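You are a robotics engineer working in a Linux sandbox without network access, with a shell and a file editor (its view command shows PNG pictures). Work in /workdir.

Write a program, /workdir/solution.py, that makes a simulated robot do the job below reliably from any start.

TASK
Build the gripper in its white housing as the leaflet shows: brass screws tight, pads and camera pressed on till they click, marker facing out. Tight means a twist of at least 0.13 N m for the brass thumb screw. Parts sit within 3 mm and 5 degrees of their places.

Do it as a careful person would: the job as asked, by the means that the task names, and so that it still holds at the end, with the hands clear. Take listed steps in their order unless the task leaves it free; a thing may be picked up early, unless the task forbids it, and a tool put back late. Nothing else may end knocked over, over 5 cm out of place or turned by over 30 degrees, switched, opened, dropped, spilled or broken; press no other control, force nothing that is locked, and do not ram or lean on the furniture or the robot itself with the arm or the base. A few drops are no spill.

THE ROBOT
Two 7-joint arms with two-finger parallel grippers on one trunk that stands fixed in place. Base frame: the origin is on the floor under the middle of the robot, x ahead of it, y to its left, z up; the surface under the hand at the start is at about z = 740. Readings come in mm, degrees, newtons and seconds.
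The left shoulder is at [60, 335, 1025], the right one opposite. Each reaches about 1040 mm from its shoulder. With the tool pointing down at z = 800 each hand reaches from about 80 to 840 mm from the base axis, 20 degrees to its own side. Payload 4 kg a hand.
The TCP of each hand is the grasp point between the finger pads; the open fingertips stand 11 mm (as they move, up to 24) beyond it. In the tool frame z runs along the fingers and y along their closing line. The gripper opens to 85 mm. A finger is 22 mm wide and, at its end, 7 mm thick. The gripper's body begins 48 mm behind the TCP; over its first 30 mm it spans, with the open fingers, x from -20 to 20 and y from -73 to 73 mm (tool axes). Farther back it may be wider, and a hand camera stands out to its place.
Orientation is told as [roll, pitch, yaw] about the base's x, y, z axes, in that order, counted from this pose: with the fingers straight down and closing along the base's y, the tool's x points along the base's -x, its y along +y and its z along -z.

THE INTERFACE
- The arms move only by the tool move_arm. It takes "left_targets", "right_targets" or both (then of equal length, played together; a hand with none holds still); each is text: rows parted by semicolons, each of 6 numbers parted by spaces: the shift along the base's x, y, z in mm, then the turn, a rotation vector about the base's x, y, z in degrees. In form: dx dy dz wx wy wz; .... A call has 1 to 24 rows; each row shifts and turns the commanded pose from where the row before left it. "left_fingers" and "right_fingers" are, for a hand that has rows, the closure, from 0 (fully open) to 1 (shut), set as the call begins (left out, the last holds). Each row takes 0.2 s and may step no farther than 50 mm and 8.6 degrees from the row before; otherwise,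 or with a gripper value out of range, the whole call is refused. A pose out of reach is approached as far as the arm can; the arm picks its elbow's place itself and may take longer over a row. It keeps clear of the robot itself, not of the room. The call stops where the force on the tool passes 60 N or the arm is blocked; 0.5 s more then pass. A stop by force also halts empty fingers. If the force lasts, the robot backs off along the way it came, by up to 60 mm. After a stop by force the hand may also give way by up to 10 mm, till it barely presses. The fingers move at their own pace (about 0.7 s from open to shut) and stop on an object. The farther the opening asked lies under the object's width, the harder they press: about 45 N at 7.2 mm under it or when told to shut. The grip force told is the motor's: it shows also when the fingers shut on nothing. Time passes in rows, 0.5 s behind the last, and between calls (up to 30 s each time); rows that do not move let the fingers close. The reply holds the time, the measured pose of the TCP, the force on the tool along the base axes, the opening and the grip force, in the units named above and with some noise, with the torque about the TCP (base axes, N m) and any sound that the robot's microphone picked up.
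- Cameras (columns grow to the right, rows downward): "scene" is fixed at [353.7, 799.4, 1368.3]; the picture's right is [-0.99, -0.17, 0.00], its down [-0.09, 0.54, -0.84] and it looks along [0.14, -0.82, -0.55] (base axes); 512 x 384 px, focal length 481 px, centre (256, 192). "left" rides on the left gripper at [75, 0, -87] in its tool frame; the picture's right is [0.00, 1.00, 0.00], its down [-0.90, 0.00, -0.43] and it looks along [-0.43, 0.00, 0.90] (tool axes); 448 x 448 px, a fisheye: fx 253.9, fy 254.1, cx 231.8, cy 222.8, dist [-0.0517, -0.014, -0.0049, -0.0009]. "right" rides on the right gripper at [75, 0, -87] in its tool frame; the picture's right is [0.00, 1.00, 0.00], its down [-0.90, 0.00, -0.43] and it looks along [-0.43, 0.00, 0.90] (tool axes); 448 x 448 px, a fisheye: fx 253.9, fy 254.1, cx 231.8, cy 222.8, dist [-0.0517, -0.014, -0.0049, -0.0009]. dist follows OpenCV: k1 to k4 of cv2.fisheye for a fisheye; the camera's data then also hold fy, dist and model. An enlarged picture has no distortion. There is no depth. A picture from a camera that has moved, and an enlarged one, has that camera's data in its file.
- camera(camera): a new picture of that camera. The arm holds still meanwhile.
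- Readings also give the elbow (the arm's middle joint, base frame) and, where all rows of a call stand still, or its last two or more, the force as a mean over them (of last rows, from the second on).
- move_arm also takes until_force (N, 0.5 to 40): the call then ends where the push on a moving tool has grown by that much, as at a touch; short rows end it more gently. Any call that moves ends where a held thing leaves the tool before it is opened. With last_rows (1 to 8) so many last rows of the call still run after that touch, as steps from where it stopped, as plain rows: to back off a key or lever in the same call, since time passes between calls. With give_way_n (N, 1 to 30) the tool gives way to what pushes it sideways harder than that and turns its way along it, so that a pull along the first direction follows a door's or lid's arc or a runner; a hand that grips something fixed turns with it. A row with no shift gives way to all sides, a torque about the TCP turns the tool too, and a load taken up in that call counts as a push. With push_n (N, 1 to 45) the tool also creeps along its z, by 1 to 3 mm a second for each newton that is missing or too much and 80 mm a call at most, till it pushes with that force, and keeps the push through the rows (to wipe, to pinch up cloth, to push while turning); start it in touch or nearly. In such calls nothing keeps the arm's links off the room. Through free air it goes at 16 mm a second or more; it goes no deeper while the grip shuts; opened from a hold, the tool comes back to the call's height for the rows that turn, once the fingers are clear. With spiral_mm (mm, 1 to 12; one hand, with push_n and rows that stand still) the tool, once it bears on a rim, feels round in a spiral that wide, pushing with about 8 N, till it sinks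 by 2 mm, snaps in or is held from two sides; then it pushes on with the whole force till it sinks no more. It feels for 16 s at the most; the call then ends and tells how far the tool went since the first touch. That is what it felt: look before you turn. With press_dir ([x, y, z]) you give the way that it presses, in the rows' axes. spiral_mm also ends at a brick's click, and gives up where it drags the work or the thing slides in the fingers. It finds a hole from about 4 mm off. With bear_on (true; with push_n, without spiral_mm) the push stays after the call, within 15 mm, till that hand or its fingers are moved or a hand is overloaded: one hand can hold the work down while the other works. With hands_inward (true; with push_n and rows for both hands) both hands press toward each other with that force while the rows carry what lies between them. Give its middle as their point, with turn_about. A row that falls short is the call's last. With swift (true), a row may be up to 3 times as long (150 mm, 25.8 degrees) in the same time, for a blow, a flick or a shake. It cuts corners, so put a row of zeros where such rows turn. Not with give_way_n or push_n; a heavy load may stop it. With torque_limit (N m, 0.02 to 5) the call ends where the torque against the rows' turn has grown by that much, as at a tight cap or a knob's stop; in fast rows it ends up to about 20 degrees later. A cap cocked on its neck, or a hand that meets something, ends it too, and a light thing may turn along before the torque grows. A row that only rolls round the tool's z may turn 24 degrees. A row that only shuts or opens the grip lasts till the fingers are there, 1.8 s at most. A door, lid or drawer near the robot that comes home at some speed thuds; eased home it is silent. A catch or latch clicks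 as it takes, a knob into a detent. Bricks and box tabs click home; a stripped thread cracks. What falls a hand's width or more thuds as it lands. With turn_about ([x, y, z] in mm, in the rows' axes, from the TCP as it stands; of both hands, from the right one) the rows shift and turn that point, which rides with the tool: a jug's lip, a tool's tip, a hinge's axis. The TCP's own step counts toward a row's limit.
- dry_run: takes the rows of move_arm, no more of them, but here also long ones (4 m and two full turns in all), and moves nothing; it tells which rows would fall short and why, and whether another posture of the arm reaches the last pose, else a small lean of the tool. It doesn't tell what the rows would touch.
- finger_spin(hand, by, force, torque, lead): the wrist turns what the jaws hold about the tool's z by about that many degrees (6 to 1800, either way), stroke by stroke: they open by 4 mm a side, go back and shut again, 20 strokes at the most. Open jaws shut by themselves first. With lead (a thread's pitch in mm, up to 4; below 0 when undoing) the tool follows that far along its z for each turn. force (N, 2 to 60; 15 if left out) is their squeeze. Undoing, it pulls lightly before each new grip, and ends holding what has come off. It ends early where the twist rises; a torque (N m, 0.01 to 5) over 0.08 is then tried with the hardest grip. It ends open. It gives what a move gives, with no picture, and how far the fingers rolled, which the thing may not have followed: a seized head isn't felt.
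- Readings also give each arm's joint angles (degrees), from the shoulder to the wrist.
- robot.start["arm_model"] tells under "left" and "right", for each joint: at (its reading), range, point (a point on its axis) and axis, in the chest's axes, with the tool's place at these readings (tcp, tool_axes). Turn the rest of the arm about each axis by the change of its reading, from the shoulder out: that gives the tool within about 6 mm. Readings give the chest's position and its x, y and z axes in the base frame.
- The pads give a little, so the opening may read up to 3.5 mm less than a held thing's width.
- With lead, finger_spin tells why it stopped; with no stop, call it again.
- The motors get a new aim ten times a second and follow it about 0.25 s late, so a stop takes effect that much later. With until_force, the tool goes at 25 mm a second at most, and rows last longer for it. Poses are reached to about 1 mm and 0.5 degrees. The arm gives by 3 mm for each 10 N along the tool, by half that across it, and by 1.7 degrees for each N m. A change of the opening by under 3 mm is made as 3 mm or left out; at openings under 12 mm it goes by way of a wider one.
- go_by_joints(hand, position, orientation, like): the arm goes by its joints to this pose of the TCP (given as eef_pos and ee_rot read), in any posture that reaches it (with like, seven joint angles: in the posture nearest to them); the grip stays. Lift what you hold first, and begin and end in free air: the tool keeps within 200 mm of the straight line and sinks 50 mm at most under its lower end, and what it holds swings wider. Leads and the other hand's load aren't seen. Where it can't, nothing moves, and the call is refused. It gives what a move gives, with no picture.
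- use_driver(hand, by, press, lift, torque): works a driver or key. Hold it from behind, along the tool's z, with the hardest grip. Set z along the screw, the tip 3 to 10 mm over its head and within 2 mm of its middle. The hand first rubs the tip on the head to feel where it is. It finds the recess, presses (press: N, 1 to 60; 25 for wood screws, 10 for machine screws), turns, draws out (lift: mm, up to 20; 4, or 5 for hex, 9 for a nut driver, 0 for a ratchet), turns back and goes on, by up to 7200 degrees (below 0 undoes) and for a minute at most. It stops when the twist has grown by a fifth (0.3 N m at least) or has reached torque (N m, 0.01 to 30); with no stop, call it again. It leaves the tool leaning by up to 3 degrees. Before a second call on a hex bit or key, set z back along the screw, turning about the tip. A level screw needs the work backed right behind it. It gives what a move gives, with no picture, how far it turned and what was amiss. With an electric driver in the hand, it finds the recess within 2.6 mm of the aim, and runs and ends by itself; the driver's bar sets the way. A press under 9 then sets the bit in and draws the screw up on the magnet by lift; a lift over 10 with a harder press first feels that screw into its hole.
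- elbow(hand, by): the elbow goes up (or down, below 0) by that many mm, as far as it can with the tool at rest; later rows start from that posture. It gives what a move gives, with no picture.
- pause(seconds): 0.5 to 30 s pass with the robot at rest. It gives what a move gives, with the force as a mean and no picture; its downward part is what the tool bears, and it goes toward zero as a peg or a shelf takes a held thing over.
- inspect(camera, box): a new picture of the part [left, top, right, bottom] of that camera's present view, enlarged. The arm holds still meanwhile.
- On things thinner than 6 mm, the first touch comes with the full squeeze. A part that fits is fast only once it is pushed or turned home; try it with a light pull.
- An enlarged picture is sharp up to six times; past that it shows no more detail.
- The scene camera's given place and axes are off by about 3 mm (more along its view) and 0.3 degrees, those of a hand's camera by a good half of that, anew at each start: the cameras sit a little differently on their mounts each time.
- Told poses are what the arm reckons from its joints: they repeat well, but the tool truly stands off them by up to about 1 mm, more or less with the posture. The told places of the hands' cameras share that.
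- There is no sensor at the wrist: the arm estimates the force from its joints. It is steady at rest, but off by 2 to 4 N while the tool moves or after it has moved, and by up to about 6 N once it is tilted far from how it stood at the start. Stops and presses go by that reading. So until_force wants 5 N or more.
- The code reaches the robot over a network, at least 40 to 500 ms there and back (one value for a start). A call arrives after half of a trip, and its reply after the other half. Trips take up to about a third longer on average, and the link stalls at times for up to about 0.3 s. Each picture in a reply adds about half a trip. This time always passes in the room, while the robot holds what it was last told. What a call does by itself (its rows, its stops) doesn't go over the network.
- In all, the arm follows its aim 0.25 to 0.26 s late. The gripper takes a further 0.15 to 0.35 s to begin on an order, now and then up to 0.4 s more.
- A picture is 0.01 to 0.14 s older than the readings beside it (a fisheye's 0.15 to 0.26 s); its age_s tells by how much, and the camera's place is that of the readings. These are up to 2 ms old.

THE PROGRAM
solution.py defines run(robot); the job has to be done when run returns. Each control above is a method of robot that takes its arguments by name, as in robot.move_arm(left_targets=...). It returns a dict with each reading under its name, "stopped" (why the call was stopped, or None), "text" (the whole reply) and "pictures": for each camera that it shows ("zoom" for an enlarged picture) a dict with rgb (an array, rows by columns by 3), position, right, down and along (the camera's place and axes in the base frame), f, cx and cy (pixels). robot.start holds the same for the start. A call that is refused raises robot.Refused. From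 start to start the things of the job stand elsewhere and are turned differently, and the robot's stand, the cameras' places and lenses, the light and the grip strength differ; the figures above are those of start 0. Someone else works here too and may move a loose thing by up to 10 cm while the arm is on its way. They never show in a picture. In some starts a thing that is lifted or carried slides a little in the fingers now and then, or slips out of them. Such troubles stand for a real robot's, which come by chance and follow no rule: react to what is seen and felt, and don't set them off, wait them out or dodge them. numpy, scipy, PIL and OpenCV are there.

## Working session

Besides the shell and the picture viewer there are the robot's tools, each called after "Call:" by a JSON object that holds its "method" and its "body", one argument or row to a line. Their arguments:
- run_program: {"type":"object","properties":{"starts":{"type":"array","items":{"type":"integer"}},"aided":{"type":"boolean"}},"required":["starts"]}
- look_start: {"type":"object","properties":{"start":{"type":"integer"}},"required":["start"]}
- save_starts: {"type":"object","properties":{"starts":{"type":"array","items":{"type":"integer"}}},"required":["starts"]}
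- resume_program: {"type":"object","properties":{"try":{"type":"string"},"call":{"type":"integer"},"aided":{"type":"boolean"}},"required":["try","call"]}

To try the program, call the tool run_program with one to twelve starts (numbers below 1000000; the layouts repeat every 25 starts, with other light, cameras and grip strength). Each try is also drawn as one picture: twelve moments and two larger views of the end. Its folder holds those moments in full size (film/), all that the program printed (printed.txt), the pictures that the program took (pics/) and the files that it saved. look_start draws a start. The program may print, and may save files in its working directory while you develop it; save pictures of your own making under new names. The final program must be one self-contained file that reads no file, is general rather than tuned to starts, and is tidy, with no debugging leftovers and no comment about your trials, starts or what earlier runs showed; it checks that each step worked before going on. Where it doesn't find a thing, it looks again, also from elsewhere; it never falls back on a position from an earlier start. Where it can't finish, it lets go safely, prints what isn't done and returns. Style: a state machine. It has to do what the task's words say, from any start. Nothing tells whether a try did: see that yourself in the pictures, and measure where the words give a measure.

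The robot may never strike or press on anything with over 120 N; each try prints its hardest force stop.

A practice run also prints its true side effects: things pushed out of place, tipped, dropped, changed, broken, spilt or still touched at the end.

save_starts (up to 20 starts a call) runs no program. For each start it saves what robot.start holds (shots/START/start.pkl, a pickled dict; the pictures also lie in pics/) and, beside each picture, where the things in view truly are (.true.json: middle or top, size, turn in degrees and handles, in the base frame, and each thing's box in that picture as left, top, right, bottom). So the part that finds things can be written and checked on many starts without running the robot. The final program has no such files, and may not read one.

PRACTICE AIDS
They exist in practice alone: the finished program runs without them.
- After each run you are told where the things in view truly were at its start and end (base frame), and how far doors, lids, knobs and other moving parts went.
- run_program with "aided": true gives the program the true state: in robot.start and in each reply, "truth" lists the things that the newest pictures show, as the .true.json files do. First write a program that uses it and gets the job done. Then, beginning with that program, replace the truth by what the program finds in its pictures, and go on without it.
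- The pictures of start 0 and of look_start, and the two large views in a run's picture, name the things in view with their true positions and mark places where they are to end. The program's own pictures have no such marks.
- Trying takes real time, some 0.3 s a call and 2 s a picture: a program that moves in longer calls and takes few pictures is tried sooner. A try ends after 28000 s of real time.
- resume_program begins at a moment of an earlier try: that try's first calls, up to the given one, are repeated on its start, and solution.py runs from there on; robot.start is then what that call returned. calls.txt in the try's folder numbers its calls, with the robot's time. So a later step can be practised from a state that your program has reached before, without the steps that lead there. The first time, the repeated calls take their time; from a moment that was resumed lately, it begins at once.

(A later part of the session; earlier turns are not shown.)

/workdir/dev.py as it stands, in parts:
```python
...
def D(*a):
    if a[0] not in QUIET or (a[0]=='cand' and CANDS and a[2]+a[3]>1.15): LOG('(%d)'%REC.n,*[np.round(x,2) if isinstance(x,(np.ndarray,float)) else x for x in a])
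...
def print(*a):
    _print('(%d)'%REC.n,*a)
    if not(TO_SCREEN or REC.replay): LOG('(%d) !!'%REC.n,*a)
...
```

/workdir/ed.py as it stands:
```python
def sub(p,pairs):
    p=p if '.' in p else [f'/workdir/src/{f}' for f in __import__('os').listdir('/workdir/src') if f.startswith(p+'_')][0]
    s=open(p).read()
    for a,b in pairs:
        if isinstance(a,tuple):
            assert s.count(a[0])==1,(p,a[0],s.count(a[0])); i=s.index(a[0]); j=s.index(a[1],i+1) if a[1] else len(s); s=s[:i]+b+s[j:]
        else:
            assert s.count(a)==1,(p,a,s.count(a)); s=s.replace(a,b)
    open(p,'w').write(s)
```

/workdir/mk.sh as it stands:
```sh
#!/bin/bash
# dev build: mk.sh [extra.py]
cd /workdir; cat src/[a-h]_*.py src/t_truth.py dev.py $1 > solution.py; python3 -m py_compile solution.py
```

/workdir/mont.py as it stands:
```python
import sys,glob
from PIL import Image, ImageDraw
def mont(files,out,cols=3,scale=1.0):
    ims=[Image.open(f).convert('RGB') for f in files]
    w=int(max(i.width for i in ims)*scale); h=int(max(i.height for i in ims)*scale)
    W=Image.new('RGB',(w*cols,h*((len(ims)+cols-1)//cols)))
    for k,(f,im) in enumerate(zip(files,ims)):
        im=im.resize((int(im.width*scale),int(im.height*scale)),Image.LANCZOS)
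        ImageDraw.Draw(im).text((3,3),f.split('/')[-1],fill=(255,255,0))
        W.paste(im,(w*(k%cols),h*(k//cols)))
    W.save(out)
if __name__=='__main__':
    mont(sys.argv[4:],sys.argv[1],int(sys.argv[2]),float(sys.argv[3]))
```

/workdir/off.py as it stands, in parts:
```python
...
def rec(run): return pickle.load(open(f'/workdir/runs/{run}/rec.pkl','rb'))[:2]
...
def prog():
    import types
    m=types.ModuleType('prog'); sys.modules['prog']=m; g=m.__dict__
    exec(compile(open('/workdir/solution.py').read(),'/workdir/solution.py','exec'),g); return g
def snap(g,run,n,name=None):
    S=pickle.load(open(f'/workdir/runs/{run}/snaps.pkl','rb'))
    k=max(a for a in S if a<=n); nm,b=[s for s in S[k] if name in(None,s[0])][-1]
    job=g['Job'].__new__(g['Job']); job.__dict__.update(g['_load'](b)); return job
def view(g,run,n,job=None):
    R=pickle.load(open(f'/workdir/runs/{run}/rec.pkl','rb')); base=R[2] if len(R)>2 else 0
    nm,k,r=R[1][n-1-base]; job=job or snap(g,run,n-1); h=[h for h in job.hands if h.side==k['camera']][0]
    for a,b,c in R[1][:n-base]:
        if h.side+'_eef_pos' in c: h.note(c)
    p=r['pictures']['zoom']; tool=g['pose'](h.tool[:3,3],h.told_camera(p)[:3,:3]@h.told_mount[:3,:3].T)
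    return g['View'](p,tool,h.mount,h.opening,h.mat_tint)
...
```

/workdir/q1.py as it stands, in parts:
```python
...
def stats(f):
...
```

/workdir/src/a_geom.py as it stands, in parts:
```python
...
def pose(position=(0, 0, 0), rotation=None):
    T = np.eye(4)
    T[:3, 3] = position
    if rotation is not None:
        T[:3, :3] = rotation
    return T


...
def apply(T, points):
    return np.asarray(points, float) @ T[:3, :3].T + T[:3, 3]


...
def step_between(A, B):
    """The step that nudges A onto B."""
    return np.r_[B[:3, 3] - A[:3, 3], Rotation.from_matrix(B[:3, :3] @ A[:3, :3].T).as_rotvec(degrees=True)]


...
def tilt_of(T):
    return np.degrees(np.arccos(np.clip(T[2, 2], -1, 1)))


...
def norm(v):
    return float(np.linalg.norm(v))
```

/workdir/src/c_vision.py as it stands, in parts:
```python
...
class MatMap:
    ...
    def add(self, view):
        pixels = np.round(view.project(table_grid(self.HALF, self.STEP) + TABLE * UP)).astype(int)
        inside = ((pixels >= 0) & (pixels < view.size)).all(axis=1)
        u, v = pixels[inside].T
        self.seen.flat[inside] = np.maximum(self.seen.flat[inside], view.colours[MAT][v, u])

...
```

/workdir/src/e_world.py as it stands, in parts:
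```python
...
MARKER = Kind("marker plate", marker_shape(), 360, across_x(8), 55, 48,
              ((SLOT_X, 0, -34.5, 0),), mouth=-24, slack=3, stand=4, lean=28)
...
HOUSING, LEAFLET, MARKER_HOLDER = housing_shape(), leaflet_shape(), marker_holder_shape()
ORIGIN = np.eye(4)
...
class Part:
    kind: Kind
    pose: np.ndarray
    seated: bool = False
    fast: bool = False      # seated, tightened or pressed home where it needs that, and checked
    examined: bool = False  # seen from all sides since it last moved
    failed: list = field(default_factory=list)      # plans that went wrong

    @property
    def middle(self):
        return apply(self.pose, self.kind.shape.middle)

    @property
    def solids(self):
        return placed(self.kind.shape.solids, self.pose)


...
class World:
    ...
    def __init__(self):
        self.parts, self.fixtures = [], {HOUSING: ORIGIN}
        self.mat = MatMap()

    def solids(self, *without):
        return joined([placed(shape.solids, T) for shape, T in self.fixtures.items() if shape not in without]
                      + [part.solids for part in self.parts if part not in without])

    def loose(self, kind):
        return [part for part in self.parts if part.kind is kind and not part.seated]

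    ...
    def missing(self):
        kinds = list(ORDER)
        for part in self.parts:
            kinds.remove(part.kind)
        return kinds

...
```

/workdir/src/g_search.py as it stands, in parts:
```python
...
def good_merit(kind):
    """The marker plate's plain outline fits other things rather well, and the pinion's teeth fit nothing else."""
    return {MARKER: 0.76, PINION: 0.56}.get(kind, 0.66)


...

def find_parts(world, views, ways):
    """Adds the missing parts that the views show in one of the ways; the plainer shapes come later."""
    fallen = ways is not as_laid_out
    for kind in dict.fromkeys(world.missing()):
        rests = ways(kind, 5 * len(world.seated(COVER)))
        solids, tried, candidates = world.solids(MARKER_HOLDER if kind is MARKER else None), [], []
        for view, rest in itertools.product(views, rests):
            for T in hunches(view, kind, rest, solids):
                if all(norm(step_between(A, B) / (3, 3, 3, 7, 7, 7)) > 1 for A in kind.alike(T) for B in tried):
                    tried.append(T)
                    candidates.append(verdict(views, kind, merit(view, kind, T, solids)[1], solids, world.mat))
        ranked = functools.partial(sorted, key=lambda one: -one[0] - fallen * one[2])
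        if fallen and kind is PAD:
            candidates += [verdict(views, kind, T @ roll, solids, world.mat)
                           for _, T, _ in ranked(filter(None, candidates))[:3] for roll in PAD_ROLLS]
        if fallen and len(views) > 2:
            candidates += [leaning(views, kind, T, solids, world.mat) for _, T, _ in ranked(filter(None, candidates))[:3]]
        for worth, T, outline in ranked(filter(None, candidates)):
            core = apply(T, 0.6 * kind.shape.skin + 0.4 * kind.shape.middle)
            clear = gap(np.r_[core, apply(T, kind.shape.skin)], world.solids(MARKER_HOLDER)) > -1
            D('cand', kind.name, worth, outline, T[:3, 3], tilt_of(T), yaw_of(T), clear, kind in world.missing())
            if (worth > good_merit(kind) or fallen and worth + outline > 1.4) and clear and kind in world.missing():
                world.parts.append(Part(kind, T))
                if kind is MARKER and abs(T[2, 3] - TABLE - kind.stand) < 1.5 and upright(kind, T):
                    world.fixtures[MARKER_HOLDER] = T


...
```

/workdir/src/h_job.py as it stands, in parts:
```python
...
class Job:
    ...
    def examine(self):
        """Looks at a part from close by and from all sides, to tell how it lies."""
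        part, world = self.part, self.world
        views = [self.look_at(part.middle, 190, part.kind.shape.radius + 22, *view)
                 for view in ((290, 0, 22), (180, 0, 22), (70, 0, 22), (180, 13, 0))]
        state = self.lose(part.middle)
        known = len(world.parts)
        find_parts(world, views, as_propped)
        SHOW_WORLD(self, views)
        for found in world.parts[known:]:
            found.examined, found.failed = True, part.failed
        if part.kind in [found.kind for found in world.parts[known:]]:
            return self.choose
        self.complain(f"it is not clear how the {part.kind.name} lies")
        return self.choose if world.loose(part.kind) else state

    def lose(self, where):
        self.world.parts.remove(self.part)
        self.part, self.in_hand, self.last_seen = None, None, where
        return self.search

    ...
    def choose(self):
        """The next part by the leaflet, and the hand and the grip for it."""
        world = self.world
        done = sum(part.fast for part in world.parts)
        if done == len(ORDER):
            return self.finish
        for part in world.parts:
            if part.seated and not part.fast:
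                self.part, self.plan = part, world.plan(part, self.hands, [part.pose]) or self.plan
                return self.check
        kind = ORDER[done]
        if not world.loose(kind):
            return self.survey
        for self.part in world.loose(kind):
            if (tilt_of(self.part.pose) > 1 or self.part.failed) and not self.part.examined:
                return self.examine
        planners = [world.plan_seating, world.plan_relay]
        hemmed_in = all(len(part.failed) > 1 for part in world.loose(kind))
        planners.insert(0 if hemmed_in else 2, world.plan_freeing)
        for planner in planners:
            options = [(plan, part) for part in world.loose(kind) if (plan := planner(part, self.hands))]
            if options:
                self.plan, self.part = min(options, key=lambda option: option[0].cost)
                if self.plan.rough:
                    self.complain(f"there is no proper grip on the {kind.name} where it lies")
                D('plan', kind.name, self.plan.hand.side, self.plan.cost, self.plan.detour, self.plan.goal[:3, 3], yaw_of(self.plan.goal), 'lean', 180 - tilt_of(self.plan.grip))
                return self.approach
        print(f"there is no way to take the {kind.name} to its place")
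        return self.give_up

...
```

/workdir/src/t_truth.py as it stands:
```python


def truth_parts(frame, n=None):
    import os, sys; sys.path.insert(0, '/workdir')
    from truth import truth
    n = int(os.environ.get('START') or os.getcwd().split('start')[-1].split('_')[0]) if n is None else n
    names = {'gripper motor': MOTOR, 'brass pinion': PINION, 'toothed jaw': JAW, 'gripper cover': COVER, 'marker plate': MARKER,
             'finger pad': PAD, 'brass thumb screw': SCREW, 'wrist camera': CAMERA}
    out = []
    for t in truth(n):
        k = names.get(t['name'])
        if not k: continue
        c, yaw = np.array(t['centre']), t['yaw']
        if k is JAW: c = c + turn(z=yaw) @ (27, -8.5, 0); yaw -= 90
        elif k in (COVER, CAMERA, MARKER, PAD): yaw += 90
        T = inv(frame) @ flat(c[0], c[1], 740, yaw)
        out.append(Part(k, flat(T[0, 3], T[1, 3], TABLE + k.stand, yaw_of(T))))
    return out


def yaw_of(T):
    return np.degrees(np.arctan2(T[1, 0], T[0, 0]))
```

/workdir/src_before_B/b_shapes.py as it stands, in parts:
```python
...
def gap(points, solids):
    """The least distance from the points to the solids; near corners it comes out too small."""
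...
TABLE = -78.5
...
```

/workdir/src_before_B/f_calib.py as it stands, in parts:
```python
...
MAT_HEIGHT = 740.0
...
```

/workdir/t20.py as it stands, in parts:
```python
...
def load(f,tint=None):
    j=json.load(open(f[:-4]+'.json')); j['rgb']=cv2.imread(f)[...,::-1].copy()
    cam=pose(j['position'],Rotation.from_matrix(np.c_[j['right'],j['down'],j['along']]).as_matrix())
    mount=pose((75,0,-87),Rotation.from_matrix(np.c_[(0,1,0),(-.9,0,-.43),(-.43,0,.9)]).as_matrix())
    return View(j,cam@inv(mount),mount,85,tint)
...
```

Call:
{"method": "save_starts", "body": {
  "starts": [145,146,147,148,149,150,151,152,153,154,155,156,157,158,159,160,161,162,163,164]
}}

```text
shots/145: start.pkl, pics/000_scene.true.json, pics/000_right.true.json, pics/000_left.true.json
shots/146: start.pkl, pics/000_scene.true.json, pics/000_right.true.json, pics/000_left.true.json
shots/147: start.pkl, pics/000_scene.true.json, pics/000_right.true.json, pics/000_left.true.json
shots/148: start.pkl, pics/000_scene.true.json, pics/000_right.true.json, pics/000_left.true.json
shots/149: start.pkl, pics/000_scene.true.json, pics/000_right.true.json, pics/000_left.true.json
shots/150: start.pkl, pics/000_scene.true.json, pics/000_right.true.json, pics/000_left.true.json
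shots/151: start.pkl, pics/000_scene.true.json, pics/000_right.true.json, pics/000_left.true.json
shots/152: start.pkl, pics/000_scene.true.json, pics/000_right.true.json, pics/000_left.true.json
shots/153: start.pkl, pics/000_scene.true.json, pics/000_right.true.json, pics/000_left.true.json
shots/154: start.pkl, pics/000_scene.true.json, pics/000_right.true.json, pics/000_left.true.json
shots/155: start.pkl, pics/000_scene.true.json, pics/000_right.true.json, pics/000_left.true.json
shots/156: start.pkl, pics/000_scene.true.json, pics/000_right.true.json, pics/000_left.true.json
shots/157: start.pkl, pics/000_scene.true.json, pics/000_right.true.json, pics/000_left.true.json
shots/158: start.pkl, pics/000_scene.true.json, pics/000_right.true.json, pics/000_left.true.json
shots/159: start.pkl, pics/000_scene.true.json, pics/000_right.true.json, pics/000_left.true.json
shots/160: start.pkl, pics/000_scene.true.json, pics/000_right.true.json, pics/000_left.true.json
shots/161: start.pkl, pics/000_scene.true.json, pics/000_right.true.json, pics/000_left.true.json
shots/162: start.pkl, pics/000_scene.true.json, pics/000_right.true.json, pics/000_left.true.json
shots/163: start.pkl, pics/000_scene.true.json, pics/000_right.true.json, pics/000_left.true.json
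shots/164: start.pkl, pics/000_scene.true.json, pics/000_right.true.json, pics/000_left.true.json
```

```bash
cd /workdir; cat > q2.py <<'EOF'
from q1 import *
R=[]
for d in glob.glob('shots/*'):
    s=int(d[6:])
    for h in('right','left'):
        r=stats(f'{d}/pics/000_{h}.png')
        if r: R.append((s,h[0],*r))
print(len(R))
f=lambda L:' ; '.join('%d%s %.0f n%.1f s%.2f c%.0f'%r for r in L)
for h in 'rl':
    Q=sorted([r for r in R if r[1]==h],key=lambda r:r[2]); print('dark',f(Q[:4])); print('bright',f(Q[::-1][:6]))
print('noisy+blurry',f(sorted(R,key=lambda r:-(r[3]/3-(r[4]-1.4)*2.5))[:6]))
EOF
python3 q2.py
```

```text
143
dark 158r 132 n1.3 s1.76 c0 ; 0r 134 n2.1 s1.54 c0 ; 3r 139 n1.5 s1.57 c0 ; 139r 141 n1.5 s1.60 c0
bright 101r 225 n2.9 s1.46 c5 ; 152r 205 n1.2 s1.43 c2 ; 151r 204 n2.0 s1.57 c5 ; 135r 203 n1.9 s1.54 c5 ; 146r 202 n1.2 s1.44 c1 ; 106r 202 n1.5 s1.73 c2
dark 158l 117 n1.3 s1.56 c0 ; 154l 121 n1.3 s1.53 c0 ; 161l 124 n1.8 s1.78 c0 ; 5l 125 n1.2 s1.56 c0
bright 11l 185 n1.4 s1.52 c1 ; 146l 180 n2.4 s1.53 c2 ; 110l 179 n2.0 s1.52 c1 ; 159l 178 n1.8 s1.45 c0 ; 101l 177 n2.2 s1.81 c1 ; 142l 176 n1.3 s1.41 c0
noisy+blurry 114r 150 n2.4 s1.40 c0 ; 101r 225 n2.9 s1.46 c5 ; 1r 151 n2.3 s1.45 c0 ; 10r 155 n3.3 s1.60 c0 ; 112l 165 n1.8 s1.40 c0 ; 162l 145 n2.5 s1.51 c0
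```

```bash
cd /workdir; cp -r src src_v1; cat > /tmp/e5.py <<'EOF'
from ed import sub
sub('f', [
('''    """Looks down on the work area, from one place after another."""
    height = MAT_HEIGHT - TABLE
''', '''    """Looks down on the work area from one place after another; glare may leave no clear fit, but two that agree."""
    height, sightings = MAT_HEIGHT - TABLE, []
'''),
("""        if best and best.support > 0.78 and best.count > 120:
            return best.pose
""", """        D('housing', best.support, best.count, best.pose[:3, 3])
        if best and best.support > 0.4 and best.count > 120:
            if best.support > 0.78:
                return best.pose
            sightings.append(best)
    for best, other in itertools.permutations(sorted(sightings, key=lambda found: -found.support), 2):
        if norm(step_between(best.pose, other.pose)) < 12:
            return best.pose
"""),
("""        if found.support > 0.7:
            sightings.append((view.tool""", """        D('calibration view', found.support, found.count)
        if found.support > 0.5:
            sightings.append((view.tool"""),
])
EOF
PYTHONPATH=. python3 /tmp/e5.py; ./mk.sh x.py
```

```text
(no output)
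```

Call:
{"method": "run_program", "body": {
  "starts": [101,151,158,114,146,152]
}}

```text
start 101: the program ran to its end; ended at 1287 s after 611 calls; force stops 0; side effects: none; picture: runs/045_start101/film.png
truly, at the start (base frame, mm): gripper motor middle [728.0, 272.0, 764.0], turned -151.0 degrees; brass pinion middle [651.0, 142.0, 750.0], turned 107.0 degrees; toothed jaw middle [399.0, 140.0, 773.0], turned -71.0 degrees; toothed jaw middle [544.0, 212.0, 773.0], turned 101.0 degrees; gripper cover middle [686.0, -131.0, 754.0], turned -104.0 degrees; marker plate middle [473.0, 147.0, 774.0], turned -100.0 degrees; finger pad middle [702.0, 125.0, 751.0], turned -40.0 degrees; finger pad middle [430.0, 38.0, 751.0], turned 18.0 degrees; brass thumb screw middle [535.0, -24.0, 753.0], turned 145.0 degrees; brass thumb screw middle [786.0, -253.0, 753.0], turned -177.0 degrees; wrist camera middle [329.0, 161.0, 753.0], turned 140.0 degrees; cover screw holder middle [585.0, -150.0, 747.0], turned -90.0 degrees; white home button middle [505.0, 405.0, 747.0], turned -90.0 degrees; cover rest middle [686.0, -131.0, 746.0], turned -104.0 degrees; black grip button middle [505.0, 465.0, 747.0], turned -90.0 degrees; marker tile middle [575.0, 435.0, 747.0], turned -78.0 degrees
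truly, at the end (base frame, mm): gripper motor middle [615.0, 30.0, 800.0], turned 90.0 degrees; brass pinion middle [615.0, 30.0, 818.0], turned 178.0 degrees; toothed jaw middle [623.0, 21.0, 841.0], turned -89.0 degrees; toothed jaw middle [607.0, 39.0, 841.0], turned 90.0 degrees; gripper cover middle [615.0, 30.0, 821.0], turned -90.0 degrees; marker plate middle [579.0, 30.0, 814.0], turned -90.0 degrees; finger pad middle [615.0, -6.0, 867.0], turned -89.0 degrees; finger pad middle [616.0, 66.0, 867.0], turned 90.0 degrees; brass thumb screw middle [615.0, 102.0, 826.0], turned 68.0 degrees; brass thumb screw middle [615.0, -42.0, 826.0], turned -174.0 degrees; wrist camera middle [659.0, 30.0, 819.0], turned 90.0 degrees; cover screw holder middle [585.0, -150.0, 747.0], turned -90.0 degrees; black grip button middle [505.0, 465.0, 747.0], turned -90.0 degrees; marker plate holder middle [473.0, 147.0, 747.0], turned -100.0 degrees; cover rest middle [686.0, -131.0, 746.0], turned -104.0 degrees; green run button middle [505.0, 525.0, 747.0], turned -90.0 degrees
(121) the motor is not where it was
(611) real 1083 s, cpu 104 s

start 151: the program ran to its end; ended at 1042 s after 577 calls; force stops 0; side effects: none; picture: runs/045_start151/film.png
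truly, at the start (base frame, mm): gripper motor middle [727.0, 273.0, 764.0], turned -151.0 degrees; brass pinion middle [651.0, 142.0, 750.0], turned 107.0 degrees; toothed jaw middle [399.0, 140.0, 773.0], turned -71.0 degrees; toothed jaw middle [544.0, 213.0, 773.0], turned 101.0 degrees; gripper cover middle [686.0, -131.0, 754.0], turned -104.0 degrees; marker plate middle [473.0, 147.0, 774.0], turned -100.0 degrees; finger pad middle [702.0, 125.0, 751.0], turned -40.0 degrees; finger pad middle [430.0, 38.0, 751.0], turned 18.0 degrees; brass thumb screw middle [535.0, -24.0, 753.0], turned 145.0 degrees; brass thumb screw middle [787.0, -253.0, 753.0], turned -177.0 degrees; wrist camera middle [329.0, 161.0, 753.0], turned 140.0 degrees; cover screw holder middle [585.0, -150.0, 747.0], turned -90.0 degrees; marker plate holder middle [473.0, 147.0, 747.0], turned -100.0 degrees; cover rest middle [686.0, -131.0, 746.0], turned -104.0 degrees; white home button middle [505.0, 405.0, 747.0], turned -90.0 degrees; marker tile middle [575.0, 435.0, 747.0], turned -78.0 degrees
truly, at the end (base frame, mm): gripper motor middle [615.0, 30.0, 800.0], turned 90.0 degrees; brass pinion middle [615.0, 30.0, 818.0], turned -177.0 degrees; toothed jaw middle [624.0, 21.0, 841.0], turned -90.0 degrees; toothed jaw middle [607.0, 39.0, 841.0], turned 90.0 degrees; gripper cover middle [615.0, 30.0, 821.0], turned -90.0 degrees; marker plate middle [579.0, 30.0, 814.0], turned -90.0 degrees; finger pad middle [615.0, -6.0, 867.0], turned -90.0 degrees; finger pad middle [615.0, 66.0, 867.0], turned 90.0 degrees; brass thumb screw middle [615.0, 102.0, 826.0], turned 72.0 degrees; brass thumb screw middle [615.0, -42.0, 826.0], turned -176.0 degrees; wrist camera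 middle [659.0, 30.0, 819.0], turned 90.0 degrees; cover screw holder middle [585.0, -150.0, 747.0], turned -90.0 degrees; black grip button middle [505.0, 465.0, 747.0], turned -90.0 degrees; marker plate holder middle [473.0, 147.0, 747.0], turned -100.0 degrees; green run button middle [505.0, 525.0, 747.0], turned -90.0 degrees; white home button middle [505.0, 405.0, 747.0], turned -90.0 degrees
(577) real 963 s, cpu 78 s

start 158: the program ran to its end; ended at 1091 s after 600 calls; force stops 0; side effects: none; picture: runs/045_start158/film.png
truly, at the start (base frame, mm): gripper motor middle [512.0, -69.0, 764.0], turned 86.0 degrees; brass pinion middle [527.0, 13.0, 750.0], turned 54.0 degrees; toothed jaw middle [818.0, 323.0, 773.0], turned 134.0 degrees; toothed jaw middle [368.0, 182.0, 773.0], turned -146.0 degrees; gripper cover middle [687.0, -166.0, 754.0], turned -88.0 degrees; marker plate middle [493.0, 122.0, 774.0], turned -97.0 degrees; finger pad middle [706.0, 1.0, 751.0], turned -158.0 degrees; finger pad middle [465.0, -23.0, 751.0], turned 129.0 degrees; brass thumb screw middle [569.0, 137.0, 753.0], turned 67.0 degrees; brass thumb screw middle [495.0, -189.0, 753.0], turned -70.0 degrees; wrist camera middle [597.0, 227.0, 753.0], turned -71.0 degrees; white home button middle [505.0, 405.0, 747.0], turned -90.0 degrees; marker plate holder middle [493.0, 122.0, 747.0], turned -97.0 degrees; black grip button middle [505.0, 465.0, 747.0], turned -90.0 degrees; marker tile middle [575.0, 435.0, 747.0], turned -78.0 degrees; cover screw holder middle [585.0, -150.0, 747.0], turned -90.0 degrees
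truly, at the end (base frame, mm): gripper motor middle [615.0, 30.0, 800.0], turned -180.0 degrees; brass pinion middle [615.0, 30.0, 818.0], turned 89.0 degrees; toothed jaw middle [606.0, 39.0, 841.0], turned 90.0 degrees; toothed jaw middle [624.0, 20.0, 841.0], turned -90.0 degrees; gripper cover middle [615.0, 30.0, 821.0], turned -90.0 degrees; marker plate middle [579.0, 30.0, 814.0], turned -90.0 degrees; finger pad middle [615.0, 66.0, 867.0], turned 90.0 degrees; finger pad middle [615.0, -7.0, 867.0], turned 90.0 degrees; brass thumb screw middle [615.0, 102.0, 826.0], turned 9.0 degrees; brass thumb screw middle [615.0, -42.0, 826.0], turned -53.0 degrees; wrist camera middle [659.0, 30.0, 819.0], turned -90.0 degrees; cover screw holder middle [585.0, -150.0, 747.0], turned -90.0 degrees; marker plate holder middle [493.0, 122.0, 747.0], turned -97.0 degrees; black grip button middle [505.0, 465.0, 747.0], turned -90.0 degrees; green run button middle [505.0, 525.0, 747.0], turned -90.0 degrees; white home button middle [505.0, 405.0, 747.0], turned -90.0 degrees
(134) the pinion is not where it was
(600) real 1013 s, cpu 95 s

start 114: the program ran to its end; ended at 2058 s after 819 calls; force stops 0; side effects: none; picture: runs/045_start114/film.png
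truly, at the start (base frame, mm): gripper motor middle [672.0, 112.0, 764.0], turned -68.0 degrees; brass pinion middle [474.0, 83.0, 750.0], turned -20.0 degrees; toothed jaw middle [393.0, 74.0, 773.0], turned 89.0 degrees; toothed jaw middle [726.0, -137.0, 773.0], turned 28.0 degrees; gripper cover middle [673.0, -267.0, 754.0], turned -94.0 degrees; marker plate middle [490.0, 6.0, 774.0], turned -82.0 degrees; finger pad middle [576.0, 25.0, 751.0], turned -122.0 degrees; finger pad middle [497.0, -73.0, 751.0], turned 3.0 degrees; brass thumb screw middle [751.0, -195.0, 753.0], turned -51.0 degrees; brass thumb screw middle [711.0, -52.0, 753.0], turned 156.0 degrees; wrist camera middle [521.0, 162.0, 753.0], turned -63.0 degrees; white home button middle [505.0, 305.0, 747.0], turned -90.0 degrees; marker plate holder middle [490.0, 6.0, 747.0], turned -82.0 degrees; black grip button middle [505.0, 365.0, 747.0], turned -90.0 degrees; marker tile middle [575.0, 335.0, 747.0], turned -78.0 degrees; cover screw holder middle [585.0, -250.0, 747.0], turned -90.0 degrees
truly, at the end (base frame, mm): gripper motor middle [615.0, -70.0, 800.0], turned -180.0 degrees; brass pinion middle [615.0, -70.0, 818.0], turned -61.0 degrees; toothed jaw middle [607.0, -61.0, 841.0], turned 90.0 degrees; toothed jaw middle [624.0, -79.0, 841.0], turned -90.0 degrees; gripper cover middle [615.0, -70.0, 821.0], turned -90.0 degrees; marker plate middle [579.0, -70.0, 814.0], turned -90.0 degrees; finger pad middle [615.0, -34.0, 867.0], turned -91.0 degrees; finger pad middle [615.0, -106.0, 867.0], turned -90.0 degrees; brass thumb screw middle [615.0, -142.0, 826.0], turned -48.0 degrees; brass thumb screw middle [615.0, 2.0, 826.0], turned -155.0 degrees; wrist camera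 middle [659.0, -70.0, 819.0], turned -90.0 degrees; marker plate holder middle [490.0, 6.0, 747.0], turned -82.0 degrees; cover screw holder middle [585.0, -250.0, 747.0], turned -90.0 degrees; green run button middle [505.0, 425.0, 747.0], turned -90.0 degrees; black grip button middle [505.0, 365.0, 747.0], turned -90.0 degrees; cover rest middle [672.0, -267.0, 746.0], turned -94.0 degrees
(195) the right hand stopped: stopped in row 4 (right hand): the held thing left the tool; the commanded pose is now the measured one
(215) it is not clear how the jaw lies
(233) it is not clear how the jaw lies
(344) it is not clear how the jaw lies
(374) there is no proper grip on the jaw where it lies
(819) real 2829 s, cpu 1528 s

start 146: the program ran to its end; ended at 1093 s after 576 calls; force stops 0; side effects: none; picture: runs/045_start146/film.png
truly, at the start (base frame, mm): gripper motor middle [570.0, 115.0, 764.0], turned -32.0 degrees; brass pinion middle [452.0, -154.0, 750.0], turned -33.0 degrees; toothed jaw middle [507.0, 179.0, 773.0], turned 159.0 degrees; toothed jaw middle [673.0, 125.0, 773.0], turned 38.0 degrees; gripper cover middle [693.0, -200.0, 754.0], turned -102.0 degrees; marker plate middle [472.0, 102.0, 774.0], turned -120.0 degrees; finger pad middle [511.0, -304.0, 751.0], turned 154.0 degrees; finger pad middle [610.0, -293.0, 751.0], turned 109.0 degrees; brass thumb screw middle [339.0, -224.0, 753.0], turned 135.0 degrees; brass thumb screw middle [470.0, -73.0, 753.0], turned 15.0 degrees; wrist camera middle [729.0, 10.0, 753.0], turned 141.0 degrees; marker plate holder middle [472.0, 102.0, 747.0], turned -120.0 degrees; white home button middle [505.0, 355.0, 747.0], turned -90.0 degrees; cover screw holder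 middle [585.0, -200.0, 747.0], turned -90.0 degrees; marker tile middle [575.0, 385.0, 747.0], turned -78.0 degrees; black grip button middle [505.0, 415.0, 747.0], turned -90.0 degrees
truly, at the end (base frame, mm): gripper motor middle [615.0, -20.0, 800.0], turned -90.0 degrees; brass pinion middle [615.0, -20.0, 818.0], turned -30.0 degrees; toothed jaw middle [607.0, -11.0, 841.0], turned 90.0 degrees; toothed jaw middle [623.0, -29.0, 841.0], turned -89.0 degrees; gripper cover middle [615.0, -20.0, 821.0], turned -90.0 degrees; marker plate middle [579.0, -20.0, 814.0], turned -90.0 degrees; finger pad middle [616.0, 16.0, 867.0], turned -90.0 degrees; finger pad middle [615.0, -56.0, 867.0], turned 90.0 degrees; brass thumb screw middle [615.0, -92.0, 826.0], turned 110.0 degrees; brass thumb screw middle [615.0, 52.0, 826.0], turned -29.0 degrees; wrist camera middle [659.0, -20.0, 819.0], turned 90.0 degrees; cover screw holder middle [585.0, -200.0, 747.0], turned -90.0 degrees; marker plate holder middle [472.0, 102.0, 747.0], turned -120.0 degrees; green run button middle [505.0, 475.0, 747.0], turned -90.0 degrees; black grip button middle [505.0, 415.0, 747.0], turned -90.0 degrees; cover rest middle [693.0, -200.0, 746.0], turned -102.0 degrees
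(576) real 949 s, cpu 83 s

start 152: the program ran to its end; ended at 1162 s after 578 calls; force stops 0; side effects: none; picture: runs/045_start152/film.png
truly, at the start (base frame, mm): gripper motor middle [527.0, 137.0, 764.0], turned -32.0 degrees; brass pinion middle [381.0, 38.0, 750.0], turned -151.0 degrees; toothed jaw middle [682.0, 143.0, 773.0], turned -162.0 degrees; toothed jaw middle [733.0, -92.0, 773.0], turned -74.0 degrees; gripper cover middle [705.0, -236.0, 754.0], turned -93.0 degrees; marker plate middle [504.0, 70.0, 774.0], turned -101.0 degrees; finger pad middle [499.0, -125.0, 751.0], turned 85.0 degrees; finger pad middle [542.0, -290.0, 751.0], turned 17.0 degrees; brass thumb screw middle [511.0, -58.0, 753.0], turned 169.0 degrees; brass thumb screw middle [714.0, 50.0, 753.0], turned -41.0 degrees; wrist camera middle [532.0, -2.0, 753.0], turned 60.0 degrees; white home button middle [505.0, 355.0, 747.0], turned -90.0 degrees; marker plate holder middle [504.0, 70.0, 747.0], turned -101.0 degrees; cover screw holder middle [585.0, -200.0, 747.0], turned -90.0 degrees; marker tile middle [575.0, 385.0, 747.0], turned -78.0 degrees; black grip button middle [505.0, 415.0, 747.0], turned -90.0 degrees
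truly, at the end (base frame, mm): gripper motor middle [615.0, -20.0, 800.0], turned -90.0 degrees; brass pinion middle [615.0, -20.0, 818.0], turned -148.0 degrees; toothed jaw middle [623.0, -29.0, 841.0], turned -90.0 degrees; toothed jaw middle [607.0, -12.0, 841.0], turned 90.0 degrees; gripper cover middle [615.0, -20.0, 821.0], turned -90.0 degrees; marker plate middle [579.0, -20.0, 814.0], turned -90.0 degrees; finger pad middle [615.0, -56.0, 867.0], turned 90.0 degrees; finger pad middle [615.0, 15.0, 867.0], turned 90.0 degrees; brass thumb screw middle [615.0, 52.0, 826.0], turned 122.0 degrees; brass thumb screw middle [615.0, -92.0, 826.0], turned -149.0 degrees; wrist camera middle [659.0, -20.0, 819.0], turned -90.0 degrees; marker plate holder middle [504.0, 70.0, 747.0], turned -101.0 degrees; cover screw holder middle [585.0, -200.0, 747.0], turned -90.0 degrees; green run button middle [505.0, 475.0, 747.0], turned -90.0 degrees; black grip button middle [505.0, 415.0, 747.0], turned -90.0 degrees; white home button middle [505.0, 355.0, 747.0], turned -90.0 degrees
(578) real 1032 s, cpu 88 s
```

```bash
cd /workdir; grep "housing\|calibration view\|mount" runs/045_start101/log.txt | cut -c1-150 | head -24; awk '/^\(18[0-9]\) plan jaw/{f=1} /plan cover/{f=0} f' runs/045_start114/log.txt | cut -c1-210; python3 - <<'EOF'
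import pickle
S=pickle.load(open('/workdir/runs/045_start114/snaps.pkl','rb'))
print([(n,*[a for a,b in S[n]]) for n in S if 190<n<380])
EOF
cat mv.py
```

```text
(5) housing 0.58 325 [616.06  29.54 819.33]
(8) housing 0.59 292 [616.48  35.2  824.37]
(11) housing 0.67 318 [615.95  26.49 819.76]
(14) housing 0.68 325 [614.29  29.77 816.97]
(17) housing 0.65 318 [613.2   33.86 820.43]
(20) housing 0.66 317 [613.42  26.41 818.07]
(23) calibration view 0.53 325
(26) calibration view 0.66 321
(29) calibration view 0.59 318
(32) calibration view 0.53 325
(35) calibration view 0.72 323
(38) calibration view 0.7 325
(48) mount [ 0.23 -1.62 -3.59 -0.17 -0.03 -0.02] rms 0.27 housing [614.61  30.05 817.99] -0.01 0.16
(53) calibration view 0.91 325
(56) calibration view 0.98 321
(59) calibration view 0.89 318
(62) calibration view 0.92 325
(65) calibration view 0.94 323
(68) calibration view 0.84 325
(78) mount [ 0.81 -0.69  0.04 -0.12  0.01 -0.02] rms 0.17 housing [614.93  30.16 818.34] -0.05 0.11
(183) plan jaw right 3.45 -0.0 [  0.  -36.  -10.5] 180.0 lean 7.0
(186) sight 1.06 0.86 211 [ 0.83 -0.27 -0.01  0.04 -0.02  0.06]
(189) sight 1.05 0.93 188 [-0.22  0.16 -0.03  0.01 -0.01  0.09]
(193) gripped 8.1 23.6 0.91 164 [-0.43  0.09 -0.07 -0.25 -0.08  0.01]
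   [195] move_a {} [734.2, -136.9, 916.6] [0.0, 1.4, -1.1] 0.0 stopped in row 4 (right hand): the held thing left the tool; the commanded pose is now the measured one
(195) !! the right hand stopped: stopped in row 4 (right hand): the held thing left the tool; the commanded pose is now the measured one
(203) world cov 58,-197 | scr 136,-125 | scr 95,18 | pad -39,95 | pad -118,-3 | cam -95,231 | mar -125,76 | jaw 1,29 missing []
(215) world cov 58,-197 | scr 136,-125 | scr 95,18 | pad -39,95 | pad -118,-3 | cam -95,231 | mar -125,76 missing ['jaw']
(215) !! it is not clear how the jaw lies
(221) world cov 58,-197 | scr 136,-125 | scr 95,18 | pad -39,95 | pad -118,-3 | cam -95,231 | mar -125,76 | jaw -18,-185 tilt 107 missing []
(233) world cov 58,-197 | scr 136,-125 | scr 95,18 | pad -39,95 | pad -118,-3 | cam -95,231 | mar -125,76 missing ['jaw']
(233) !! it is not clear how the jaw lies
(239) world cov 58,-197 | scr 136,-125 | scr 95,18 | pad -39,95 | pad -118,-3 | cam -95,231 | mar -125,76 missing ['jaw']
(242) world cov 58,-197 | scr 136,-125 | scr 95,18 | pad -39,95 | pad -118,-3 | cam -95,231 | mar -125,76 missing ['jaw']
(245) world cov 58,-197 | scr 136,-125 | scr 95,18 | pad -39,95 | pad -118,-3 | cam -95,231 | mar -125,76 missing ['jaw']
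(248) world cov 58,-197 | scr 136,-125 | scr 95,18 | pad -39,95 | pad -118,-3 | cam -95,231 | mar -125,76 missing ['jaw']
(251) world cov 58,-197 | scr 136,-125 | scr 95,18 | pad -39,95 | pad -118,-3 | cam -95,231 | mar -125,76 missing ['jaw']
(289) world cov 58,-197 | scr 136,-125 | scr 95,18 | pad -39,95 | pad -118,-3 | cam -95,231 | mar -125,76 missing ['jaw']
(329) world cov 58,-197 | scr 136,-125 | scr 95,18 | pad -39,95 | pad -118,-3 | cam -95,231 | mar -125,76 | jaw -40,-56 tilt 90 missing []
(344) world cov 58,-197 | scr 136,-125 | scr 95,18 | pad -39,95 | pad -118,-3 | cam -95,231 | mar -125,76 missing ['jaw']
(344) !! it is not clear how the jaw lies
(350) world cov 58,-197 | scr 136,-125 | scr 95,18 | pad -39,95 | pad -118,-3 | cam -95,231 | mar -125,76 missing ['jaw']
(353) world cov 58,-197 | scr 136,-125 | scr 95,18 | pad -39,95 | pad -118,-3 | cam -95,231 | mar -125,76 missing ['jaw']
(356) world cov 58,-197 | scr 136,-125 | scr 95,18 | pad -39,95 | pad -118,-3 | cam -95,231 | mar -125,76 missing ['jaw']
(359) world cov 58,-197 | scr 136,-125 | scr 95,18 | pad -39,95 | pad -118,-3 | cam -95,231 | mar -125,76 missing ['jaw']
(362) world cov 58,-197 | scr 136,-125 | scr 95,18 | pad -39,95 | pad -118,-3 | cam -95,231 | mar -125,76 | jaw 127,-65 tilt 70 missing []
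(374) world cov 58,-197 | scr 136,-125 | scr 95,18 | pad -39,95 | pad -118,-3 | cam -95,231 | mar -125,76 | jaw 134,-63 tilt 64 missing []
(374) !! there is no proper grip on the jaw where it lies
(374) plan jaw right 2.58 0.0 [-199.24  -91.45  -74.9 ] -55.23 lean 63.73
(377) sight 0.88 0.64 245 [-0.1  -0.29 -0.19  0.01  0.01  0.03]
(380) sight 0.95 0.68 245 [ 0.14  0.31 -0.23 -0.01 -0.01 -0.09]
(384) gripped 14.3 23.7 0.64 226 [-1.   -0.16 -0.21 -0.71 -0.62 -3.42]
(406) world cov 58,-197 | scr 136,-125 | scr 95,18 | pad -39,95 | pad -118,-3 | cam -95,231 | mar -125,76 | jaw -197,-89 tilt 90 missing []
(406) plan jaw left 13.97 0.0 [-235.69  -19.23  -78.5 ] 150.0 lean 50.0
(411) sight 0.97 0.74 215 [-0.73 -0.27 -0.07 -0.01  0.01  0.17]
(414) sight 0.97 0.7 216 [ 0.27 -0.19  0.02 -0.01 -0.01  0.05]
(418) gripped 16.1 23.2 0.62 183 [ 0.07 -0.46 -0.01 -0.14 -0.11  0.3 ]
(423) in hand 0.74 148 [-0.01  0.08] free 0.64 [-0.   -0.26 -0.59  0.05  0.11 -0.37]
(429) plan jaw right 0.36 -0.0 [  0.  -36.  -10.5] 180.0 lean 0.0
(435) sight 0.98 0.85 171 [ 0.61  0.6   0.01 -0.01  0.01  0.11]
(438) sight 1.06 0.93 187 [-0.01  0.23 -0.06 -0.03  0.01 -0.12]
(442) gripped 8.1 24.1 0.91 160 [ 0.15  0.43 -0.07  0.04 -0.03 -0.14]
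(446) in hand 0.54 160 [-0.12  0.05] free 0.8 [-2.17 -0.09  3.23 -0.08 -2.89  0.13]
(449) anchor 0.7 127 [-0.16 -0.44 -0.04]
(452) lowered [-0.07  0.9  -0.4   0.07 -0.    0.33] [-0.3 -0.8  3.2]
(453) slid back [-0.77  0.21 -0.4   0.17 -0.    0.24] [-0.4 -0.3  0.8]
(459) sight 0.97 0.87 188 [-0.38 -0.62 -0.17 -0.05  0.02  0.18]
(462) sight 0.96 0.88 172 [ 0.15  0.11 -0.08  0.01 -0.04  0.19]
[(193, 'carry'), (194, 'bring'), (195, 'recover'), (197, 'search'), (203, 'examine'), (215, 'search'), (221, 'examine'), (233, 'search'), (251, 'choose', 'survey'), (289, 'choose', 'survey'), (329, 'choose', 'examine'), (344, 'search'), (362, 'examine'), (374, 'choose', 'approach'), (377, 'grasp')]
"""mv.py run cols scale n1 n2 ... : montage of overlays (or raw zoom pictures with an r prefix)"""
import sys,pickle,os,cv2
from mont import mont
run=sys.argv[1]; R=None; F=[]
for a in sys.argv[4:]:
    f=f'runs/{run}/ov/{int(a.lstrip("r")):03d}.jpg'
    if a[0]=='r' or not os.path.exists(f):
        R=R or pickle.load(open(f'runs/{run}/rec.pkl','rb')); n=int(a.lstrip('r')); f=f'my/r{n}.png'
        cv2.imwrite(f,cv2.resize(R[1][n-1-R[2]][2]['pictures']['zoom']['rgb'],None,fx=2,fy=2,interpolation=cv2.INTER_CUBIC)[...,::-1])
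    F.append(f)
mont(F,'my/m.png',int(sys.argv[2]),float(sys.argv[3]))
```

```bash
cd /workdir; python3 mv.py 045_start114 4 0.37 r200 r203 r218 r221 r236 r365 r368 r371
```

```text
(no output)
```

View /workdir/my/m.png

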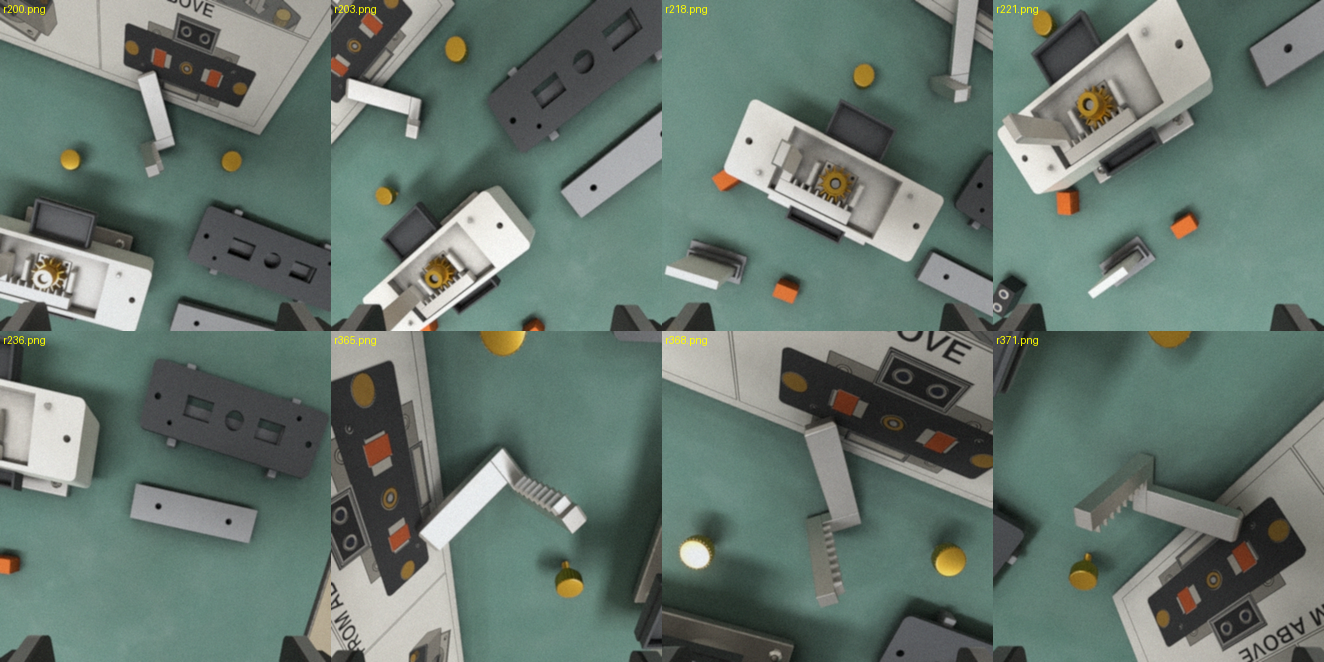

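```bash
cd /workdir; cat > t21.py <<'EOF'
import off,sys,time,numpy as np,cv2
g=off.prog(); np.set_printoptions(precision=2,suppress=True,linewidth=170)
globals().update({k:v for k,v in g.items() if k[0]!='_' and k!='print'})
run='045_start114'
R=off.pickle.load(open(f'runs/{run}/rec.pkl','rb'))
def go(n0,ns,ways,name='search'):
    job=off.snap(g,run,n0,name); W=job.world
    views=[off.view(g,run,n,job) for n in ns]
    for v in views: W.mat.add(v)
    L=[]; g['D']=lambda *a:L.append(a); t=time.time(); k=len(W.parts)
    find_parts(W,views,ways)
    print(ns,ways.__name__,'%.0f s'%(time.time()-t),len(L),'->',[(p.middle.round(),round(tilt_of(p.pose))) for p in W.parts[k:]])
    for a in L[:4]: print('   %.2f %.2f'%a[2:4],a[4].round(),'%.0f'%a[5],a[7])
    near=[a for a in L if norm(a[4][:2]-(134,-63))<40]
    for a in near[:2]: print('   near: %.2f %.2f'%a[2:4],a[4].round(),'%.0f'%a[5],a[7])
    sys.stdout.flush()
if __name__=='__main__':
    print(off.snap(g,run,197,'search').last_seen)
    go(197,(200,203),as_fallen); go(215,(218,221),as_fallen); go(197,(200,203),as_propped)
EOF
timeout 550 python3 t21.py
```

```text
[ 92.4  -73.64  63.29]
(200, 203) as_fallen 33 s 22 -> [(array([-8.,  2., 32.]), 0)]
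   0.49 0.55 [ -22. -127.  -78.] 0 True
   0.78 0.25 [ 1. 29. -0.] 0 True
   0.54 0.49 [126. -49. -79.] 0 False
   0.41 0.56 [ -39. -131.  -75.] 90 True
   near: 0.54 0.49 [126. -49. -79.] 0 False
(218, 221) as_fallen 28 s 38 -> [(array([ -45., -156.,  -69.]), 107)]
   0.66 0.50 [ -18. -185.  -52.] 107 True
   0.58 0.55 [143. -60. -74.] 90 False
   0.50 0.59 [ -38. -125.  -74.] 90 False
   0.49 0.56 [ -21. -131.  -78.] 0 False
   near: 0.58 0.55 [143. -60. -74.] 90 False
(200, 203) as_propped 80 s 85 -> [(array([-8.,  2., 32.]), 0)]
   0.74 0.77 [131. -65. -75.] 70 False
   0.70 0.76 [184. -29. -53.] 110 False
   0.63 0.71 [189. -25. -53.] 110 False
   0.54 0.71 [134. -63. -76.] 45 True
   near: 0.74 0.77 [131. -65. -75.] 70 False
   near: 0.54 0.71 [134. -63. -76.] 45 True
```

```bash
cd /workdir; cat > /tmp/e6.py <<'EOF'
from ed import sub
sub('f', [("if found.support > 0.5:", "if found.support > 0.45:")])
sub('e', [
("""    examined: bool = False  # seen from all sides since it last moved
""", """    examined: bool = False  # seen from all sides since it last moved
    guessed: bool = False   # only picked out from afar, among the many ways it may have fallen
"""),
("""        self.parts, self.fixtures = [], {HOUSING: ORIGIN}
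""", """        self.parts, self.fixtures = [], {HOUSING: ORIGIN}
        self.mistaken = []      # guessed parts that a close look did not bear out
"""),
])
sub('g', [
(("            core = apply(T, 0.6 * kind.shape.skin", "                if kind is MARKER and abs(T[2, 3]"),
"""            part = Part(kind, T, guessed=fallen)
            D('cand', kind.name, worth, outline, T[:3, 3], tilt_of(T), yaw_of(T), plausible(world, part), kind in world.missing())
            if (worth > good_merit(kind) or fallen and worth + outline > 1.4) and plausible(world, part):
                world.parts.append(part)
"""),
("""def find_parts(world, views, ways):""", '''def plausible(world, part):
    """Whether such a part is missing and has room there; it may lean on the leaflet, whose place is less sure."""
    shape = part.kind.shape
    points = apply(part.pose, np.r_[shape.skin, 0.6 * shape.skin + 0.4 * shape.middle])
    return (part.kind in world.missing()
            and gap(points, world.solids(MARKER_HOLDER, LEAFLET)) > -1 and gap(points, world.solids(MARKER_HOLDER)) > -6
            and all(norm(part.middle - other.middle) > 15 for other in world.mistaken if other.kind is part.kind))


def find_parts(world, views, ways):'''),
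])
sub('h', [
("""        state = self.lose(part.middle)
        known = len(world.parts)""", """        state = self.lose(self.last_seen if part.guessed else part.middle)
        known = len(world.parts)"""),
("found.examined, found.failed = True, part.failed", "found.examined, found.guessed, found.failed = True, False, part.failed"),
("""        return self.choose if world.loose(part.kind) else state
""", """        if part.guessed:
            world.mistaken.append(part)
        return self.choose if world.loose(part.kind) or self.last_seen is None else state
"""),
("if (tilt_of(self.part.pose) > 1 or self.part.failed) and not self.part.examined:", "if (self.part.guessed or self.part.failed or tilt_of(self.part.pose) > 1) and not self.part.examined:"),
])
EOF
cat ed.py; PYTHONPATH=. python3 /tmp/e6.py; sed -n '/^def plausible/,/^def print_is/p' src/g_search.py
```

```text
def sub(p,pairs):
    p=p if '.' in p else [f'/workdir/src/{f}' for f in __import__('os').listdir('/workdir/src') if f.startswith(p+'_')][0]
    s=open(p).read()
    for a,b in pairs:
        if isinstance(a,tuple):
            assert s.count(a[0])==1,(p,a[0],s.count(a[0])); i=s.index(a[0]); j=s.index(a[1],i+1) if a[1] else len(s); s=s[:i]+b+s[j:]
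        else:
            assert s.count(a)==1,(p,a,s.count(a)); s=s.replace(a,b)
    open(p,'w').write(s)
def plausible(world, part):
    """Whether such a part is missing and has room there; it may lean on the leaflet, whose place is less sure."""
    shape = part.kind.shape
    points = apply(part.pose, np.r_[shape.skin, 0.6 * shape.skin + 0.4 * shape.middle])
    return (part.kind in world.missing()
            and gap(points, world.solids(MARKER_HOLDER, LEAFLET)) > -1 and gap(points, world.solids(MARKER_HOLDER)) > -6
            and all(norm(part.middle - other.middle) > 15 for other in world.mistaken if other.kind is part.kind))


def find_parts(world, views, ways):
    """Adds the missing parts that the views show in one of the ways; the plainer shapes come later."""
    fallen = ways is not as_laid_out
    for kind in dict.fromkeys(world.missing()):
        rests = ways(kind, 5 * len(world.seated(COVER)))
        solids, tried, candidates = world.solids(MARKER_HOLDER if kind is MARKER else None), [], []
        for view, rest in itertools.product(views, rests):
            for T in hunches(view, kind, rest, solids):
                if all(norm(step_between(A, B) / (3, 3, 3, 7, 7, 7)) > 1 for A in kind.alike(T) for B in tried):
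                    tried.append(T)
                    candidates.append(verdict(views, kind, merit(view, kind, T, solids)[1], solids, world.mat))
        ranked = functools.partial(sorted, key=lambda one: -one[0] - fallen * one[2])
        if fallen and kind is PAD:
            candidates += [verdict(views, kind, T @ roll, solids, world.mat)
                           for _, T, _ in ranked(filter(None, candidates))[:3] for roll in PAD_ROLLS]
        if fallen and len(views) > 2:
            candidates += [leaning(views, kind, T, solids, world.mat) for _, T, _ in ranked(filter(None, candidates))[:3]]
        for worth, T, outline in ranked(filter(None, candidates)):
            part = Part(kind, T, guessed=fallen)
            D('cand', kind.name, worth, outline, T[:3, 3], tilt_of(T), yaw_of(T), plausible(world, part), kind in world.missing())
            if (worth > good_merit(kind) or fallen and worth + outline > 1.4) and plausible(world, part):
                world.parts.append(part)
                if kind is MARKER and abs(T[2, 3] - TABLE - kind.stand) < 1.5 and upright(kind, T):
                    world.fixtures[MARKER_HOLDER] = T


def print_is_on_front(view, T, solids):
```

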